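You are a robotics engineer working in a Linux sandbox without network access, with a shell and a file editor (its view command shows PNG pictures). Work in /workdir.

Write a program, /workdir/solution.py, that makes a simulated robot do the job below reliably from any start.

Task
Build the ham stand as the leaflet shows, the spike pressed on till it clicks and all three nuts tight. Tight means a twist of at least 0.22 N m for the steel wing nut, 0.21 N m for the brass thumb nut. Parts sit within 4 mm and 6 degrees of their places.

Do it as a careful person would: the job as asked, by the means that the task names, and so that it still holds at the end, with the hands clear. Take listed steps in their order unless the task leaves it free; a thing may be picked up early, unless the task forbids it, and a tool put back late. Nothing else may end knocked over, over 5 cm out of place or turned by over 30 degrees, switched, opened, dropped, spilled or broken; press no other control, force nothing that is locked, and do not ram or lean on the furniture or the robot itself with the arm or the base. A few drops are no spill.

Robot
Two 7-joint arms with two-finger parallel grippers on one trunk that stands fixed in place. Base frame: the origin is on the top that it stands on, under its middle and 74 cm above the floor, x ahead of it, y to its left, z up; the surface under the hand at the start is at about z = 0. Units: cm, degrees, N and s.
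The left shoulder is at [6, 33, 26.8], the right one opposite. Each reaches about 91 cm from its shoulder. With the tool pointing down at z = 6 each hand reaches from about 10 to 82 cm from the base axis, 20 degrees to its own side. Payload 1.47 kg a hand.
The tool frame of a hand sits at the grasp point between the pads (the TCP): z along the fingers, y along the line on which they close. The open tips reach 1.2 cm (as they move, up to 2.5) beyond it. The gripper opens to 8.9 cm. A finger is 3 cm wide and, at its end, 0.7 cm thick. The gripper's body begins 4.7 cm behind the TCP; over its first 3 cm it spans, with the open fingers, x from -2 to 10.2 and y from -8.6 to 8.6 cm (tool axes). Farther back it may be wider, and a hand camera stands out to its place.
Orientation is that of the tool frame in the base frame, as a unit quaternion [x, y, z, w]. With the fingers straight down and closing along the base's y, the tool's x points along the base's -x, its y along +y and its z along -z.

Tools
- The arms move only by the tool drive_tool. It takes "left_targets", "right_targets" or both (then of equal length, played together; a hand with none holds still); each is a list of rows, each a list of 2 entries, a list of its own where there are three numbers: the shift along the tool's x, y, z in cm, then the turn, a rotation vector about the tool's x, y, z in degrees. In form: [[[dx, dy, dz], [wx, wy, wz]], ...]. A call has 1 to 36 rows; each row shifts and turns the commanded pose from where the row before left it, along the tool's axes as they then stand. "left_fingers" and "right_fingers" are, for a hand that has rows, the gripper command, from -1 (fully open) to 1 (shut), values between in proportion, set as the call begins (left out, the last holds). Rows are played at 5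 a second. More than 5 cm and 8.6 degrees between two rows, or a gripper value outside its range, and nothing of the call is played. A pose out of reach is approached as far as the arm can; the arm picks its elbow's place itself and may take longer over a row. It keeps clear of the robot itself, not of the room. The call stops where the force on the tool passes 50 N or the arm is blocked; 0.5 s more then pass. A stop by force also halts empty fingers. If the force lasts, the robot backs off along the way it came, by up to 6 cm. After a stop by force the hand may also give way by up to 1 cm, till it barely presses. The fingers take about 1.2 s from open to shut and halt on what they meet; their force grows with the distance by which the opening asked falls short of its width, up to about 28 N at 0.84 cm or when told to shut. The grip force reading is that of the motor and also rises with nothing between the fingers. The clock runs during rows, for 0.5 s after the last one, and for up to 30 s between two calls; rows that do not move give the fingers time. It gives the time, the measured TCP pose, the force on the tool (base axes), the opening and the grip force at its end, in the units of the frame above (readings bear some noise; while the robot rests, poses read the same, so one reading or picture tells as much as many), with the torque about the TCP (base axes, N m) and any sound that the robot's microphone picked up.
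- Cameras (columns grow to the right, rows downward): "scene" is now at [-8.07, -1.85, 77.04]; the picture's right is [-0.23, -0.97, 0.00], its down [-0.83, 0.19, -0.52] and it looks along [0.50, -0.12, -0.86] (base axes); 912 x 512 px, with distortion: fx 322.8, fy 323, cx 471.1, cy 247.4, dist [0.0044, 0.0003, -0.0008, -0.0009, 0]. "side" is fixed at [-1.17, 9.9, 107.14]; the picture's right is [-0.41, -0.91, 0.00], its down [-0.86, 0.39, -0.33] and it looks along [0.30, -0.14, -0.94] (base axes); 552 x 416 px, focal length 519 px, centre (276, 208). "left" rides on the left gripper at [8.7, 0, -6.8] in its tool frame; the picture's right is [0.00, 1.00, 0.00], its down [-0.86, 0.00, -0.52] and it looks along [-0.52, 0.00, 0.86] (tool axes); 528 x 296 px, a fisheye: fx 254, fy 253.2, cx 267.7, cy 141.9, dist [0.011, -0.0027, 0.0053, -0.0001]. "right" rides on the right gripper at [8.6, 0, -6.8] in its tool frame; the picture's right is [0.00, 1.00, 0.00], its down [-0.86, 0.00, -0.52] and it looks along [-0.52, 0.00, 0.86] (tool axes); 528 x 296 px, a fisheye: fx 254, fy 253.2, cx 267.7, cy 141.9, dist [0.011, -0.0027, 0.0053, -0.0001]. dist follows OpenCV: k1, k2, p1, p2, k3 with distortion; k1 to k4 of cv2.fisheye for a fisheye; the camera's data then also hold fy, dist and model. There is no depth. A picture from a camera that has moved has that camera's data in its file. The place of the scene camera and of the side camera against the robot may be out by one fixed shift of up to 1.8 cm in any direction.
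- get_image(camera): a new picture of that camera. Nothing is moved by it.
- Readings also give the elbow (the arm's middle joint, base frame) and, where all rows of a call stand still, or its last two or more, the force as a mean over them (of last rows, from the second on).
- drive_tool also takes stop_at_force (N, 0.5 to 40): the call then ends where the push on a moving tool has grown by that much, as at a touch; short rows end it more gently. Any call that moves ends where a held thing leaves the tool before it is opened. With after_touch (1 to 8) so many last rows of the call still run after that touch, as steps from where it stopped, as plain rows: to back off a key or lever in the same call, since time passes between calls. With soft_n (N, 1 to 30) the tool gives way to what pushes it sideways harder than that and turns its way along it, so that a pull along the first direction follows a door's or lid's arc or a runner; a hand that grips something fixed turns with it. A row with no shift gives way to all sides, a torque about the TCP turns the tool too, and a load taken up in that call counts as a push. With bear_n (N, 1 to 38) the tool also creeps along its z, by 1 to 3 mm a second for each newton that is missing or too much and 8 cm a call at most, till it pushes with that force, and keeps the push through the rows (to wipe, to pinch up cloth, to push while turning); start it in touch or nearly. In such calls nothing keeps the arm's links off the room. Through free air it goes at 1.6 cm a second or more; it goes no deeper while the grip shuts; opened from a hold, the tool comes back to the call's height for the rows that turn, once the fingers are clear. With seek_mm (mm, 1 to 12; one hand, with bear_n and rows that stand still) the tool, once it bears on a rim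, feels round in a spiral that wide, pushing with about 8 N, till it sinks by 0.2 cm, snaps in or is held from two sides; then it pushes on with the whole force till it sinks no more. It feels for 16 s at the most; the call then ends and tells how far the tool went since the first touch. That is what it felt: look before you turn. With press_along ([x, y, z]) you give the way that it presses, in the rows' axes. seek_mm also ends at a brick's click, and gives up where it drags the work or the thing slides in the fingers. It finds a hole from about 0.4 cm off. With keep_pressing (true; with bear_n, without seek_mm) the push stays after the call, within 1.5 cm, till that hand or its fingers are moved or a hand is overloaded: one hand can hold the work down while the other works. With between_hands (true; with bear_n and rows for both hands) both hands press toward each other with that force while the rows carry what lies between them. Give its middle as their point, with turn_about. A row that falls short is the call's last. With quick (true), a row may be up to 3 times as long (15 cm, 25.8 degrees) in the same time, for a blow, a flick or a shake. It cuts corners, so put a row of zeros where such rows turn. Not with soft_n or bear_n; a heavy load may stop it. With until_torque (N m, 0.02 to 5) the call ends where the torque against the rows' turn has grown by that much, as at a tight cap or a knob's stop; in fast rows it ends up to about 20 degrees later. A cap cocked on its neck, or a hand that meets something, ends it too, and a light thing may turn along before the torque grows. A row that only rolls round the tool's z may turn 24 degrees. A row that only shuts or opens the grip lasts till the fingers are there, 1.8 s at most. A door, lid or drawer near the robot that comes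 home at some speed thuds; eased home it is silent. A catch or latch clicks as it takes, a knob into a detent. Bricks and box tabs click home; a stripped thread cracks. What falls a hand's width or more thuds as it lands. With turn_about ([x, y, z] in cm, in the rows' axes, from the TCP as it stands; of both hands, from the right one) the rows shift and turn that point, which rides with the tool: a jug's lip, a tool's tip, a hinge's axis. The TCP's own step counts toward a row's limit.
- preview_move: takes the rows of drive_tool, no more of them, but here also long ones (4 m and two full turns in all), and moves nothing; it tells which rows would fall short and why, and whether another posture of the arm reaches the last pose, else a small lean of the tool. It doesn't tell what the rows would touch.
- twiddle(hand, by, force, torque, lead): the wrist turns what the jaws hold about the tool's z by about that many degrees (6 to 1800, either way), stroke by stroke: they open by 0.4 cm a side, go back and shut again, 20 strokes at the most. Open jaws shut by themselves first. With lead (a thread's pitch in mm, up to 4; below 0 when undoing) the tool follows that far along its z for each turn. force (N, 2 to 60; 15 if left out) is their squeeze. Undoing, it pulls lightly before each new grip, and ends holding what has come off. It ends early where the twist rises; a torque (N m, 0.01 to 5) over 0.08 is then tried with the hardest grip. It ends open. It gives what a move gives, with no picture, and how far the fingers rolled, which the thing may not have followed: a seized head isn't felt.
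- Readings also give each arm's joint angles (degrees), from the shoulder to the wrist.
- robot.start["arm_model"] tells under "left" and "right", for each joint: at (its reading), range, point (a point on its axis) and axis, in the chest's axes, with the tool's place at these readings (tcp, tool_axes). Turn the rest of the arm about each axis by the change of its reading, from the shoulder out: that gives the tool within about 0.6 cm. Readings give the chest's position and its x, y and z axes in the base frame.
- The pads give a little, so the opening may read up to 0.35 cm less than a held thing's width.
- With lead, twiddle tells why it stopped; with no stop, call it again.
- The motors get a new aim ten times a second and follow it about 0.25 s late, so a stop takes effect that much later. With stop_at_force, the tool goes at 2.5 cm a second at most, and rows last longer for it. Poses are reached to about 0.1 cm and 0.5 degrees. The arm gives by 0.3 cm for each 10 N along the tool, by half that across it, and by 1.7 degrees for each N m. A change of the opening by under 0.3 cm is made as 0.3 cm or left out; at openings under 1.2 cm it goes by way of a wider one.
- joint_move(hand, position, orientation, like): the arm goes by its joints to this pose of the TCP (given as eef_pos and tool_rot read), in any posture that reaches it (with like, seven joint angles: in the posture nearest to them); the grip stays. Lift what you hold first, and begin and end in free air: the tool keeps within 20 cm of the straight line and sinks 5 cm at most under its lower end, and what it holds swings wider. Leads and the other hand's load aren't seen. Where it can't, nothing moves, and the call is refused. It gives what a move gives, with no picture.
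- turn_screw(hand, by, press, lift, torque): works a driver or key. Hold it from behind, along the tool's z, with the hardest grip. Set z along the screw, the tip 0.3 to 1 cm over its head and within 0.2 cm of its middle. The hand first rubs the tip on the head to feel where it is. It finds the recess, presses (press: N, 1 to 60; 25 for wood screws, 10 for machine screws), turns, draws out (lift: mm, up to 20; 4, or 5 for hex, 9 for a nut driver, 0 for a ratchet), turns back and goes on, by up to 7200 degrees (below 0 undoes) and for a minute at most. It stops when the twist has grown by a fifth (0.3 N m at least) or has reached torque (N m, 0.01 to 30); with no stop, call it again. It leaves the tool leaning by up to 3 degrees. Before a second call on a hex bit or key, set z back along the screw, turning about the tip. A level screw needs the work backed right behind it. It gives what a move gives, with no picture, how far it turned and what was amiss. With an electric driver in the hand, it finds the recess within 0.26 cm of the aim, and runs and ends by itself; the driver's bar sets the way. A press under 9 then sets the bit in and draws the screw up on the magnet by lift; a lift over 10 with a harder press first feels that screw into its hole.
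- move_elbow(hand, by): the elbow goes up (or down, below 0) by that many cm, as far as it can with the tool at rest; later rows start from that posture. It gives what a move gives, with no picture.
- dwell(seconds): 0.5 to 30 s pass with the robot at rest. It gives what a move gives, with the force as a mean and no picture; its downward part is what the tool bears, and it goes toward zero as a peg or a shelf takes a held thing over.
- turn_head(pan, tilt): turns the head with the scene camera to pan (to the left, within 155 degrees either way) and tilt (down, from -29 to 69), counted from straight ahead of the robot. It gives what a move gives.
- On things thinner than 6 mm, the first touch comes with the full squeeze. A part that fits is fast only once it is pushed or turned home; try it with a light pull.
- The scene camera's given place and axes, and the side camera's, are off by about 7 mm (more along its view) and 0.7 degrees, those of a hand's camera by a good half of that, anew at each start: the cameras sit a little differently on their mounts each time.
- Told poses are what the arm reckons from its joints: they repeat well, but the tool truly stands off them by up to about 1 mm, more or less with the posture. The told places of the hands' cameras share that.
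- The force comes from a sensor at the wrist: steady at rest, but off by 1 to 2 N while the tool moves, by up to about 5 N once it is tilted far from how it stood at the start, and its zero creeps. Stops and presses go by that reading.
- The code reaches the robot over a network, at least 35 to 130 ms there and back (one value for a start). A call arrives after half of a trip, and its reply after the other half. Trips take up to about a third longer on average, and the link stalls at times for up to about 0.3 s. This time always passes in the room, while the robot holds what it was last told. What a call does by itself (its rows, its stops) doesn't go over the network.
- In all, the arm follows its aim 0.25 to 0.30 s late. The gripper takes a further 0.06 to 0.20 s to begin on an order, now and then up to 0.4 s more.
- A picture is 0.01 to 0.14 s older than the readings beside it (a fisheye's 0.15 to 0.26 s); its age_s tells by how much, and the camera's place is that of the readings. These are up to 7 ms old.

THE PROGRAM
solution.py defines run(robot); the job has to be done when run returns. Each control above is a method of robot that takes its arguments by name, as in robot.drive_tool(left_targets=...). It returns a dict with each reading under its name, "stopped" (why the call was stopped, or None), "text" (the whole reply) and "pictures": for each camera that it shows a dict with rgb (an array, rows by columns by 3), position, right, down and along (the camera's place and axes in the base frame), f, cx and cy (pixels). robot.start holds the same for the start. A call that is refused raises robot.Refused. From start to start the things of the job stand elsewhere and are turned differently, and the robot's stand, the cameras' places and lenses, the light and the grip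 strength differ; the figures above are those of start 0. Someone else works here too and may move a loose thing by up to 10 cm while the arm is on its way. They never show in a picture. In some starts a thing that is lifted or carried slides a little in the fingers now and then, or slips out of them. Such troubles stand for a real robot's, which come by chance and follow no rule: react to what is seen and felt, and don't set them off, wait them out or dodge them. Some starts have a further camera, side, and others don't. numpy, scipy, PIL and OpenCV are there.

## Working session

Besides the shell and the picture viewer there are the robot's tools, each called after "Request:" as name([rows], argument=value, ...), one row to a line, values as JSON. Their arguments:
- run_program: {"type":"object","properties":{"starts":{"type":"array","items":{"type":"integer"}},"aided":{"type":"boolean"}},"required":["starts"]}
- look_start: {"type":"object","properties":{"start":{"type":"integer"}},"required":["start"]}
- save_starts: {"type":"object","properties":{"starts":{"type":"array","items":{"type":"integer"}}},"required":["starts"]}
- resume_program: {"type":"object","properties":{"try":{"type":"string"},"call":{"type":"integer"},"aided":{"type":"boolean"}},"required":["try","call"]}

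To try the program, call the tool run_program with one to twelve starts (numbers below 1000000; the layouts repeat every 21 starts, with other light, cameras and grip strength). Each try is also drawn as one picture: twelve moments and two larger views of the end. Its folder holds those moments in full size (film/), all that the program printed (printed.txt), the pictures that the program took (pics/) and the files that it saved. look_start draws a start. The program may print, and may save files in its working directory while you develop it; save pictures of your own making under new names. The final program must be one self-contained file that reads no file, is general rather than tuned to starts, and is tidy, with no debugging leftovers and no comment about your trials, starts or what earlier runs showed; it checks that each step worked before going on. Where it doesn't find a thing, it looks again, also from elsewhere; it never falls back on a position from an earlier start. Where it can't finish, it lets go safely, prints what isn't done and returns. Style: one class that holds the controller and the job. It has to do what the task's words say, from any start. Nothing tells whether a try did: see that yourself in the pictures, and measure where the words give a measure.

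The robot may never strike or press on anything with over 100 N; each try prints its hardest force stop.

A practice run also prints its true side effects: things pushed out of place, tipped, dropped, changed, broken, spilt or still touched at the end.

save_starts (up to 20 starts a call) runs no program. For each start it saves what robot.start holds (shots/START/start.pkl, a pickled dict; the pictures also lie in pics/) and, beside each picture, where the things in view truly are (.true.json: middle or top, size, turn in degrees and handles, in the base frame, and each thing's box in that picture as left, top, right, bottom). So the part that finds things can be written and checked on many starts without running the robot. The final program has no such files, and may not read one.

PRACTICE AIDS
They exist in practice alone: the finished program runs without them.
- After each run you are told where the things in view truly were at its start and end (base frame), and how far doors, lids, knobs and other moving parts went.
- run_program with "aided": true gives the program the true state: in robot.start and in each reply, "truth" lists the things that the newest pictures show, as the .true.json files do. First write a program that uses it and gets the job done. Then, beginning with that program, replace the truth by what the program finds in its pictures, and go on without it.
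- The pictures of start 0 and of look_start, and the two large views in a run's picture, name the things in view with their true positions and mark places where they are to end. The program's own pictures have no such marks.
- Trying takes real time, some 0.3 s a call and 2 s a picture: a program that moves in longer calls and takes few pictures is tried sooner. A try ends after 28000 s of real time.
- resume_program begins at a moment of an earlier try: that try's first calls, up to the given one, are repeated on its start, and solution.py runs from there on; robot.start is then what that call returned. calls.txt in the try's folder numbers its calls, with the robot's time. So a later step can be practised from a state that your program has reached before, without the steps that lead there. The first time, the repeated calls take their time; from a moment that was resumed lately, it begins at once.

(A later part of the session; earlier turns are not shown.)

```bash
cd /workdir; ls; ls src dev; wc -l src/*.py dev/*.py; cat dev/mk.sh; cat dev/devbase.py; cat dev/x1.py
```

```text
dev
pics
runs
shots
solution.py
src
start0
tmp
dev:
base.py
cal1.py
cal2.py
carve.py
col.py
devbase.py
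e1.py
e2.py
e3.py
e4.py
e5.py
e6.py
fit1.py
fit2.py
head_tmp.py
lib.py
meas.py
mk.sh
mont.py
off.py
ov.py
par.sh
pk.py
rect.py
t1.py
t2.py
t3.py
t4.py
t5.py
t6.py
x1.py
x2.py

src:
a_geom.py
b_robot.py
c2_pictures.py
c3_head.py
c_parts.py
d_arm.py
e_vision.py
f_plan.py
g_track.py
h_job.py
   178 src/a_geom.py
    76 src/b_robot.py
    62 src/c2_pictures.py
    23 src/c3_head.py
   122 src/c_parts.py
   378 src/d_arm.py
   245 src/e_vision.py
   141 src/f_plan.py
   168 src/g_track.py
   241 src/h_job.py
    38 dev/base.py
    13 dev/cal1.py
    20 dev/cal2.py
    35 dev/carve.py
    20 dev/col.py
    57 dev/devbase.py
    14 dev/e1.py
    33 dev/e2.py
    32 dev/e3.py
    28 dev/e4.py
    52 dev/e5.py
    59 dev/e6.py
    38 dev/fit1.py
    27 dev/fit2.py
     6 dev/head_tmp.py
    14 dev/lib.py
    76 dev/meas.py
    14 dev/mont.py
    22 dev/off.py
    29 dev/ov.py
    12 dev/pk.py
    29 dev/rect.py
    17 dev/t1.py
    25 dev/t2.py
    22 dev/t3.py
    19 dev/t4.py
     9 dev/t5.py
    18 dev/t6.py
     6 dev/x1.py
    16 dev/x2.py
  2434 total
cd /workdir; cat src/a_geom.py src/b_robot.py src/c_parts.py src/c2_pictures.py src/c3_head.py src/d_arm.py src/e_vision.py src/f_plan.py src/g_track.py src/h_job.py $( [ -f src/i_main.py ] && echo src/i_main.py ) ${1:+dev/devbase.py dev/$1} > solution.py; python3 -c "import ast;ast.parse(open('solution.py').read())"


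import pickle,os
np.set_printoptions(precision=2, suppress=True, linewidth=170)
TN={'ham stand board':BOARD,'wooden upright':UPRIGHT,'dark brace':BRACE,'steel spacer':SPACER,'hoof saddle':SADDLE,'clamp bar':BAR,'red drip cup':CUP,'black cradle':CRADLE,'steel wing nut':WING_NUT,'brass thumb nut':THUMB_NUT,'blunt spike':SPIKE,'leaflet':LEAFLET}
def truepose(t):
    k=TN[t['name']]; y=t['yaw']+(-90 if k is WING_NUT else 18 if k is THUMB_NUT else 0)
    return shift(*t['centre'][:2])@turn(Z,y+(180 if k in(SPIKE,WING_NUT) else 0))@k.rests[0]
class Counter:
    def __init__(s,robot): s.r=robot; s.n=0; s.start=robot.start; s.Refused=robot.Refused; s.log=open('log.txt','w'); s.truth=None
    def __getattr__(s,name):
        def f(**kw):
            s.n+=1
            try: r=getattr(s.r,name)(**kw)
            except s.Refused as e:
                s.log.write(f'{s.n} {name} REFUSED {e} {kw}\n'); s.log.flush(); raise
            if r.get('truth'): s.truth=r['truth']
            k={a:(f'{len(b)}x{np.round(b[0],2).tolist()}' if a.endswith('targets') else np.round(b,2).tolist() if isinstance(b,list) else b) for a,b in kw.items()}
            extra=[l for l in [l.split('; the commanded')[0] for l in r['text'].split('\n')] if not l.startswith(('left_','right_','chest','head','time','left joints allow','right joints allow'))] if name!='get_image' else ''
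            h=kw.get('hand') or ('left' if 'left_targets' in kw else 'right' if 'right_targets' in kw else None)
            st=' '.join(str(r.get(h+x)) for x in('_eef_pos','_ft_force','_wrist_torque','_width')) if h else ''
            s.log.write(f"{s.n} t={r.get('time')} {name} {k} -> {st} {extra}\n"); s.log.flush()
            return r
        return f
class Dev(HamStand):
    def __init__(s,robot):
        robot=Counter(robot)
        if 'arm_model' not in robot.start: robot.start=dict(robot.start,**{k:v for k,v in pickle.load(open('/workdir/runs/006_start0/start.pkl','rb')).items() if k=='arm_model'})
        super().__init__(robot)
    def debug(s,*a): s.robot.log.write('   # '+' '.join(map(str,a))+'\n'); s.robot.log.flush()
    def look(s,hand):
        v=super().look(hand)
        pickle.dump((v.lens,{k:x for k,x in s.readings.items() if k!='pictures'},dict(s.state(),truth=s.robot.truth)),open(f'v{s.robot.n:04d}.pkl','wb'))
        return v
    def state(s):
        ix=lambda t:None if t is None else [u is t for u in s.things].index(True)
        return dict(things=[dict(vars(t),kind=None,shape=None,host=ix(t.host)) for t in s.things],mounts=s.mounts,calibrated=s.calibrated,table=s.table,arms=s.arms)
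    def restore(s,st):
        for t,d in zip(s.things,st['things']):
            vars(t).update({k:v for k,v in d.items() if k not in('kind','shape')}); t.host=None if d['host'] is None else s.things[d['host']]
        s.mounts,s.calibrated,s.table,s.arms=st['mounts'],st['calibrated'],st['table'],st['arms']
    def checkpoint(s,name,extra=None):
        pickle.dump((s.state(),extra,s.robot.n),open(f'cp_{name}.pkl','wb')); s.debug(f'[cp {name} call {s.robot.n}]')
    def resume(s,d,name):
        st,extra,s.robot.n=pickle.load(open(f'/workdir/runs/{d}/cp_{name}.pkl','rb')); s.restore(st); return extra
    def report(s):
        s.checkpoint('survey'); tr=[t for t in (s.robot.start.get('truth') or []) if t['name'] in TN]; out=[]
        pickle.dump(tr,open('truth.pkl','wb'))
        for th in s.things:
            if th.pose is None: out.append('NONE '+th.kind.name); continue
            e=min([(np.linalg.norm(carry(th.pose,th.shape.middle[None])-carry(truepose(t),th.shape.middle[None])),min(gap_between(th.pose,truepose(t)@q)[1] for q in th.kind.symmetries)) for t in tr if TN[t['name']] is th.kind],default=(0,0))
            if not th.sure or e[0]>.7 or (e[1]>14 and not th.kind.round): out.append(f"{th.kind.name}{'' if th.sure else '?'} {e[0]:.1f} {e[1]:.0f}")
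        if out: print('survey:',', '.join(out))
    def off(s,th,host,seat):
        at=s.tool(th.hand)@th.grip; S=host.pose@seat
        return f"{host.pose[:3,:3].T@(at-S)[:3,3]} {host.pose[:3,:3].T@S[:3,:3]@turn_between(S,at)} F{s.force(th.hand)}"
def show(r): return [l[:70] for l in r['text'].split('\n') if not l.startswith(('left','right','chest','head'))]
def run(robot):
    j=Dev(robot)
    try: j.build()
    except Exception as e:
        import traceback; print('EXC',traceback.format_exc()[-400:])
    print('done',sum(t.done for t in j.things))
```

```bash
cd /workdir; cat src/a_geom.py src/b_robot.py src/c_parts.py
```

```text
"""Builds the ham stand with two arms. Lengths are in cm, angles in degrees, forces in N."""
from types import SimpleNamespace as Record

import cv2
import numpy as np
from scipy.sparse.csgraph import dijkstra
from scipy.spatial import ConvexHull
from scipy.spatial.transform import Rotation

X, Y, Z = np.eye(3)


def unit(vectors):
    vectors = np.asarray(vectors, float)
    return vectors / (np.linalg.norm(vectors, axis=-1, keepdims=True) + 1e-12)


def pose(at=(0, 0, 0), axes=None):
    matrix = np.eye(4)
    matrix[:3, 3] = at
    if axes is not None:
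        matrix[:3, :3] = axes
    return matrix


def shift(x=0.0, y=0.0, z=0.0):
    return pose((x, y, z))


def turn(axis, degrees):
    return pose(axes=Rotation.from_rotvec(unit(axis) * degrees, degrees=True).as_matrix())


def inverse(matrix):
    return np.linalg.inv(matrix)


def upended(up):
    """The turn that points this direction of a frame straight up."""
    axis = np.cross(up, Z)
    return turn(axis if axis.any() else Y, np.degrees(np.arccos(np.clip(unit(up)[2], -1, 1))))


def carry(matrix, points):
    """Points of a frame, expressed in the frame that the pose (or each of many) is given in."""
    return points @ np.swapaxes(matrix[..., :3, :3], -1, -2) + matrix[..., None, :3, 3]


def turn_between(first, second):
    """Rotation vector from one pose to another, in the first one's axes."""
    return Rotation.from_matrix(first[:3, :3].T @ second[:3, :3]).as_rotvec(degrees=True)


def gap_between(first, second):
    """Distance and angle between two poses."""
    return (np.linalg.norm(first[:3, 3] - second[:3, 3]),
            np.linalg.norm(turn_between(first, second)))


def nudged(matrix, step):
    """The pose shifted by step[:3] and turned about its own origin by step[3:] (radians)."""
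    return pose(matrix[:3, 3] + step[:3],
                Rotation.from_rotvec(step[3:]).as_matrix() @ matrix[:3, :3])


def solid(corners, odd=False):
    """A convex body with its faces and edges; an odd one is not of its thing's main colour."""
    corners = np.array(corners, float).reshape(-1, 3)
    hull = ConvexHull(corners)
    edges = []
    for face, others in enumerate(hull.neighbors):
        for k, other in enumerate(others):
            first, second = hull.equations[face, :3], hull.equations[other, :3]
            if other > face and first @ second < 0.9999:
                start, end = corners[np.delete(hull.simplices[face], k)]
                edges.append((start, end, first, second))
    return Record(corners=corners[hull.vertices], edges=edges, odd=odd,
                  triangles=corners[hull.simplices], normals=hull.equations[:, :3],
                  planes=np.unique(hull.equations.round(5), axis=0))


def box(xs, ys, zs, odd=False):
    return solid([(x, y, z) for x in xs for y in ys for z in zs], odd)


def slab(outline, axis, ends, odd=False):
    """A flat outline, drawn out along the axis with this index."""
    return solid([np.insert(np.array(point, float), axis, end)
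                  for point in outline for end in ends], odd)


def circle(radius, z, x=0.0, y=0.0, sides=24):
    angles = np.arange(sides) * 2 * np.pi / sides
    return np.c_[x + radius * np.cos(angles), y + radius * np.sin(angles), np.full(sides, z)]


def lathe(profile, odd=False, x=0.0, y=0.0, sides=24):
    return solid([circle(radius, z, x, y, sides) for radius, z in profile], odd)


def rectangle(x, length, width, z, bevel=0.0):
    a, b = length / 2, width / 2
    quarter = [(a, b)]
    if bevel:
        quarter = [(a - bevel + bevel * np.cos(t), b - bevel + bevel * np.sin(t))
                   for t in np.linspace(0, np.pi / 2, 4)]
    half = quarter + [(-u, v) for u, v in quarter[::-1]]
    return np.array([(x + u, v, z) for u, v in half + [(-u, -v) for u, v in half]])


def depth_in(body, points):
    """How deep points lie in a convex body; negative outside, and then at most their distance."""
    return -(points @ body.planes[:, :3].T + body.planes[:, 3]).max(axis=-1)


def shadowed(model, eye, points, margin):
    """Which points the model, grown by a margin, hides from an eye; all in the model's frame."""
    rays = points - eye
    nearest = np.clip(rays @ (model.middle - eye) / (rays ** 2).sum(axis=1), 0, 1)
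    near = np.flatnonzero(np.linalg.norm(eye + nearest[:, None] * rays - model.middle, axis=1)
                          < model.radius + 2 * abs(margin))
    hidden = np.zeros(len(points), bool)
    for body in model.solids if len(near) else ():
        outside = body.planes[:, :3] @ eye + body.planes[:, 3] - margin
        closing = -rays[near] @ body.planes[:, :3].T + 1e-12
        crossing = outside / closing
        hidden[near] |= (np.where(closing > 0, crossing, 0).max(axis=1, initial=0)
                         < np.where(closing < 0, crossing, 1).min(axis=1, initial=1))
    return hidden


def edge_points(solids, rims, spacing):
    """Rows of point, direction, the two faces' normals and sharpness, along all open edges."""
    lines = [(*edge, body) for body in solids for edge in body.edges]
    for points, normal in rims:
        lines += [(a, b, normal, normal, None) for a, b in zip(points, np.roll(points, 1, axis=0))]
    rows = []
    for start, end, first, second, body in lines:
        count = max(1, round(np.linalg.norm(end - start) / spacing))
        points = start + np.outer((np.arange(count) + 0.5) / count, end - start)
        keep = np.ones(count, bool)
        for face, other in ((first, second), (second, first)) if body else ():
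            beyond = points + 0.04 * unit(other - face * (face @ other)) - 0.01 * face
            for neighbour in solids:
                if neighbour is not body:
                    keep &= depth_in(neighbour, beyond) < 0
        sharp = body is None or first @ second < 0.8
        rows += [np.r_[point, unit(end - start), first, second, sharp] for point in points[keep]]
    return np.array(rows)


def skin_points(solids, count=260):
    """Points spread over the faces of the bodies that have the thing's own colour, and normals."""
    own = [body for body in solids if not body.odd]
    triangles = np.vstack([body.triangles for body in own])
    normals = np.vstack([body.normals for body in own])
    sides = triangles[:, 1:] - triangles[:, :1]
    areas = np.cumsum(np.linalg.norm(np.cross(sides[:, 0], sides[:, 1]), axis=1))
    chosen = np.searchsorted(areas, (np.arange(count) + 0.5) / count * areas[-1])
    shares = np.arange(count)[:, None] * (0.7549, 0.5698) % 1
    shares = np.where(shares.sum(axis=1, keepdims=True) > 1, 1 - shares, shares)
    return triangles[chosen, 0] + (shares[..., None] * sides[chosen]).sum(axis=1), normals[chosen]


def shape(solids, rims=(), spacing=0.2):
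    """A thing's model: convex bodies, and points on their faces, edges and the rims of holes.

    A rim is a closed line and the normal of the face that it lies in.
    """
    rows = edge_points(solids, rims, spacing)
    skin, facing = skin_points(solids)
    corners = np.vstack([body.corners for body in solids])
    middle = (corners.min(axis=0) + corners.max(axis=0)) / 2
    _, sparse = np.unique(np.floor(rows[:, :3] / 0.6), axis=0, return_index=True)
    return Record(solids=solids, corners=corners, middle=middle, skin=skin, facing=facing,
                  points=rows[:, :3], tangents=rows[:, 3:6], probes=rows[sparse, :3],
                  normals=rows[:, 6:12].reshape(-1, 2, 3), sharp=rows[:, 12] > 0,
                  radius=np.linalg.norm(corners - middle, axis=1).max())
HANDS = ("left", "right")
DOWN = turn(Y, 180)
OPEN = 8.89
STILL = [[0, 0, 0], [0, 0, 0]]
EYE = np.array([8.65, 0.0, -6.8])
EYE_TILT = 31.0
PARKED = np.array([0, -25, 0, 100, 0, 105, 0.0])
SWIVELS = ((0, 0), (30, 0), (-30, 0), (60, 0), (-60, 0), (45, 1), (-45, 1), (70, 1), (-70, 1))
FINEST_TURN = 0.45
BERTH = 3.0
GUARD = 0.95
GAPE = 1.6
SWEEP = 5.0
HOVER = 7.0
LIFT = 5.0
MOUNT_SPREAD = (0.6, 0.6, 0.6, 0.012, 0.012, 0.012)
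RESTING = (2, 2, 0.05, 0.2, 0.2, 20)
STANDING = (0.5, 0.5, 0.05, 0.1, 0.1, 1)
SEATED = (0.3, 0.3, 0.05, 0.4, 0.4, 1)
TWIST = 0.3
HELD = (0.3, 0.04, 0.1, 0.4, 2, 0.4)
TABLE_AREA = ((-15, -105), (100, 105))

# Balls (link, x, y, z, radius) round the right arm as it points straight up, from its shoulder.
ARM_BALLS = np.array([
    (0, 0, 0, -24, 6.3), (0, -7, 0, -24, 3.5), (0, 0, 0, -17, 5.0), (1, 0, 0, -11, 5.0),
    (1, 0, 0, -5.5, 5.0), (1, 0, 0, 0, 5.4), (2, 0, 7.5, 0, 5.0), (2, 0, 7.5, 6, 5.0),
    (2, 0, 6, 11, 5.2), (2, 0, 1, 11, 5.4), (2, 0, 0, 17, 5.0), (3, 1, 0, 22, 5.0),
    (3, 5.25, 0, 29.3, 5.4), (4, 5.25, -6.5, 29.3, 4.8), (4, 1.5, -6.5, 34, 4.8),
    (4, -2.5, -4.5, 39, 4.8), (4, -2.5, 0, 40, 4.8), (4, -2.5, 0, 46, 4.6),
    (5, -2.5, -1, 51, 4.6), (5, -2.5, -5.5, 55, 4.0), (5, -2.5, -7, 59.5, 3.6),
    (5, -2.5, -6.5, 63.6, 4.0), (6, -2.5, 0, 63.6, 4.6), (6, -8.5, 0, 64.5, 5.0),
    (6, -10.1, 0, 70, 4.4)])
# Balls (x, y, z, radius) round the gripper in the tool frame, and round the trunk.
HAND_BALLS = np.array([
    (0, 0, -14.5, 4.6), (0, 2, -10.5, 3.9), (0, -2, -10.5, 3.9), (0, 2.6, -6.5, 3.3),
    (0, -2.6, -6.5, 3.3), (-4.2, 0, -10.2, 3.0), (5.5, 0, -11, 1.6), (9.5, 0, -8.5, 2.4)])
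TRUNK_BALLS = np.array([(0, 0, 2, 5.6), (1.5, 0, 6.5, 5.2), (-5, 0, 9, 5.0)]
                       + [(-2 - z / 10, 0, z, 3.6) for z in range(11, 80, 4)])


def viewpoint(target, heading, lean, distance):
    """The tool's pose whose camera looks at a target from so far off, leaning to this heading."""
    return (pose(target) @ turn(Z, heading) @ turn(Y, lean) @ shift(z=distance)
            @ turn(Z, 180) @ turn(Y, EYE_TILT) @ DOWN @ pose(-EYE))


def fingertip(width):
    """How far the tips reach beyond the TCP: the fingers swing on links."""
    return np.sqrt(5.5 ** 2 - (width / 2 - 0.9) ** 2) - 3.0


def finger_bodies(width):
    tip, inner = fingertip(width), width / 2
    bodies = [solid([(a * x, b * y, z) for x, y, z in ((2.9, 5.1, -4.7), (3.9, 4.7, -15.5))
                     for a in (1, -1) for b in (1, -1)])]
    for side in (1, -1):
        knuckle = [(1.6, inner + 0.1, tip - 4.1), (1.6, inner + 1.6, tip - 3.9),
                   (0.9, 5.1 + 0.4 * width, tip - 6.0), (0.9, 5.1 + 0.4 * width, tip - 8.0),
                   (1.6, inner * 0.6 + 0.4, -4.9)]
        bodies += [box((-1.55, 1.55), (side * inner, side * (inner + 0.7)), (tip - 4.1, tip)),
                   box((-1.3, 1.3), (side * (inner + 0.7), side * (inner + 1.35)),
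                       (tip - 4.1, tip - 1.25)),
                   solid([(s * x, side * y, z) for x, y, z in knuckle for s in (1, -1)])]
    return bodies


def fingers(width):
    return shape(finger_bodies(width), spacing=0.7)


def gripper(width):
    camera = [(7.7, -7.9), (10.2, -6.5), (11.5, -8.7), (9.0, -10.2)]
    stalk = [(3.5, -11.6), (8.2, -8.7), (8.8, -9.8), (3.5, -13.0)]
    return shape(finger_bodies(width) + [box((-6.1, -3), (-2.1, 2.1), (-12, -8.3)),
                 slab(camera, 1, (-1.6, 1.6)), slab(stalk, 1, (-0.6, 0.6))], spacing=0.7)


# The parts. Each has its origin under its middle, as it stands in the finished ham stand.
BOARD_TOP = 3.1
STUDS = (-16.5, -9.2)
RODS = (-4.3, 4.3)
MORTISE = 12.5


def holds(point, axis, width, cost=0.0):
    """The tool's poses in a part's frame that shut the fingers on a point, and their costs."""
    axis = unit(axis)
    forward = unit(np.cross(axis, Z + 1e-6 * Y))
    tools, costs = [], []
    for side in (1, -1):
        square = pose(point, np.c_[side * forward, side * axis, np.cross(forward, axis)])
        for angle in range(0, 360, 5):
            for depth, shallow in ((1.5, 0), (1.0, 0.3), (0.6, 0.7), (0.35, 1.5)):
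                for aside in (0, 0.5, -0.5, 1, -1):
                    tools.append(square @ turn(Y, angle) @ shift(aside, 0, depth - fingertip(width)))
                    costs.append(cost + shallow + 1.2 * abs(aside))
    return Record(tools=np.array(tools), costs=np.array(costs), width=width)


def kind(name, colour, model, turns=1, ups=(Z,), grips=(), entry=0.0, pitch=0.0):
    """A sort of part: its look, its symmetry, how it can rest and how it can be gripped.

    It looks the same in so many turns about z, and rests with one of the ups on top. A grip is a
    point, the line on which the fingers close there, and the width. It meets what takes it at the
    height entry over its seat.
    """
    rests = []
    for up in ups:
        tipped = upended(up)
        x, y, _ = carry(tipped, model.middle[None])[0]
        rests.append(shift(-x, -y, -carry(tipped, model.corners)[:, 2].min()) @ tipped)
    return Record(name=name, colour=colour, shape=model, rests=rests, entry=entry, pitch=pitch,
                  round=turns > 10,
                  grips=[holds(*grip) for grip in grips],
                  symmetries=np.array([turn(Z, 360 * k / turns) for k in range(turns)]))


def holes(radius, z, places):
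    return [(circle(radius, z, x, y), Z) for x, y in places]


def mirrored(outline, axis, ends):
    return [slab([(side * y, z) for y, z in outline], axis, ends) for side in (1, -1)]


ROD_PLACES = [(0, y) for y in RODS]
BOARD = kind("board", "wood", shape(
    [box((-21, 21), (-7.5, 7.5), (0.32, BOARD_TOP)), box((-18, 18), (-5, 5), (0, 0.32), True)]
    + [lathe([(0.37, BOARD_TOP), (0.37, 4.2), (0.3, 4.4)], True, x, sides=12) for x in STUDS],
    [(rectangle(x, length, width, BOARD_TOP), Z) for x, length, width in (
        (-1.2, 9.1, 5.7), (MORTISE, 2.88, 6.88),
        (MORTISE - 4.24, 4.06, 1.66), (MORTISE + 4.24, 4.06, 1.66))], 0.3))
LEAFLET = kind("leaflet", "pale", shape(
    [slab([(-9.65, 0), (3.75, 26.5), (9.65, 0)], 0, (-21, 21))], spacing=0.6))
CRADLE = kind("cradle", "black", shape(
    [box((-5.64, 5.64), (-2.19, 2.19), (0, 0.38))]
    + mirrored([(1.8, 0.37), (5.8, 4.58), (6.19, 4.2), (2.19, 0.0)], 0, (-5.64, -0.68)),
    holes(0.465, 0.38, [(-3.15, 0), (4.15, 0)])),
    grips=[((-3.16, side * 4.1, 2.4), X, 4.96) for side in (1, -1)], entry=1.3)
SPIKE = kind("spike", "steel", shape(
    [lathe([(0.8, 0), (0.8, 1.45), (0.14, 3.2)])], [(circle(0.41, 0), -Z)]),
    turns=12, ups=(X, Z), entry=0.9,
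    grips=[((0, 0, 0.95), Y, 1.6), ((0, 0, 1.6), Z, 3.2, 3), ((0, -0.33, 1.6), (0, 1, 1.73), 3.24, 5)]
    + [((0, 0.33, 1.6), (0, -1, 1.73), 3.24, 5)])
THUMB_NUT = kind("brass thumb nut", "brass", shape(
    [lathe([(1.61, 0.6), (1.61, 1.8)], sides=10), lathe([(0.88, 0), (0.88, 0.6)])],
    holes(0.4, 1.8, [(0, 0)])), turns=10, ups=(Z, -Z, Y), grips=[((0, 0, 1.3), Y, 3.06)],
    entry=0.9, pitch=0.125)
CUP = kind("drip cup", "red", shape(
    [solid([rectangle(0, 8.7, 5.3, 0, 0.8), rectangle(0, 8.88, 5.5, 3.38, 0.8)])],
    [(rectangle(0, 8.32, 4.95, 3.38, 0.5), Z)]),
    turns=2, ups=(Z, -Z, Y), grips=[((0, 0, 2.9), Y, 5.5)], entry=2.0)
UPRIGHT = kind("upright", "wood", shape(
    [box((-1.4, 1.4), (-3.4, 3.4), (0, 1.8)),
     slab([(-4.15, 1.8), (4.15, 1.8), (5.6, 16.7), (-5.6, 16.7)], 0, (-1.39, 1.39))]
    + [lathe(profile, True, y=y, sides=12) for y in RODS for profile in (
        [(0.36, 16.7), (0.36, 22.45)], [(0.4, 22.45), (0.4, 24.1), (0.28, 24.3)])], spacing=0.3),
    turns=2, ups=(Z, X), grips=[((0, 0, 15.7), X, 2.8)], entry=1.8)
BRACE = kind("brace", "brown", shape(
    [box((-1.98, 1.98), (-0.79, 0.79), (0, 1.5)),
     slab([(-2.79, 1.5), (-2.79, 9.1), (-1.57, 9.1), (2.77, 2.9), (2.77, 1.5)], 1,
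          (-0.79, 0.79))]), ups=(Z, Y, -Y), entry=1.5,
    grips=[((-0.5, 0, 5.4), Y, 1.6), ((1.3, 0, 3.6), Y, 1.6)])
SADDLE = kind("saddle", "brown", shape(
    [box((-1.69, 1.69), (-5.78, 5.78), (0, 1.19))]
    + mirrored([(0.35, 1.19), (3.0, 1.19), (3.0, 2.98), (2.5, 2.98)], 0, (-1.69, 1.69)),
    holes(0.47, 1.19, ROD_PLACES)),
    turns=2, ups=(Z, X, -Z), grips=[((0, 0, 0.9), X, 3.4)], entry=7.6)
SPACER = kind("spacer", "steel", shape(
    [lathe([(0.9, 0), (0.9, 4.4)])], holes(0.425, 4.4, [(0, 0)]) + [(circle(0.425, 0), -Z)]),
    turns=12, ups=(Z, X), grips=[((0, 0, 3.3), Y, 1.8)], entry=6.4)
BAR = kind("clamp bar", "steel", shape(
    [box((-1.41, 1.41), (-5.8, 5.8), (0.73, 1.5)), box((-1.1, 1.1), (-2.7, 2.7), (0, 0.73), True)],
    holes(0.455, 1.5, ROD_PLACES)),
    turns=2, ups=(Z, -Z), grips=[((0, 0, 1.1), X, 2.8)], entry=2.0)
WING_NUT = kind("wing nut", "steel", shape(
    [lathe([(0.86, 0), (0.86, 1.31)])]
    + mirrored([(0.7, 0.31), (1.52, 0.65), (2.09, 1.53), (1.89, 2.39), (1.27, 2.26), (0.7, 1.31)],
               0, (-0.2, 0.2)),
    holes(0.42, 1.31, [(0, 0)]) + [(circle(0.43, 0), -Z)], 0.15),
    turns=2, ups=(X, Z), entry=1.2, pitch=0.125,
    grips=[((0, 0, 0.9), X, 1.72), ((0, 0, 1.53), Y, 4.18), ((0, 0, 1.2), Z, 2.39, 3)]
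    + [((0, side * 0.4, 1.3), (0, side, 1), 3.64, 4) for side in (1, -1)])

# The leaflet's steps: the part, the part that takes it, and its seat in that one's frame.
STEPS = [
    (CRADLE, BOARD, shift(-13.35, 0, BOARD_TOP)),
    (SPIKE, BOARD, shift(STUDS[0], 0, BOARD_TOP + 0.4)),
    (THUMB_NUT, BOARD, shift(STUDS[1], 0, BOARD_TOP + 0.4)),
    (CUP, BOARD, shift(-1.2, 0, BOARD_TOP - CUP.entry)),
    (UPRIGHT, BOARD, shift(MORTISE, 0, BOARD_TOP - UPRIGHT.entry)),
    (BRACE, BOARD, shift(MORTISE - 4.24, 0, BOARD_TOP - BRACE.entry) @ turn(Z, 180)),
    (BRACE, BOARD, shift(MORTISE + 4.24, 0, BOARD_TOP - BRACE.entry)),
    (SADDLE, UPRIGHT, shift(z=16.7)),
    *[(SPACER, UPRIGHT, shift(0, y, 17.9)) for y in RODS],
    (BAR, UPRIGHT, shift(z=21.57)),
    *[(WING_NUT, UPRIGHT, shift(0, y, 23.07)) for y in RODS]]
```

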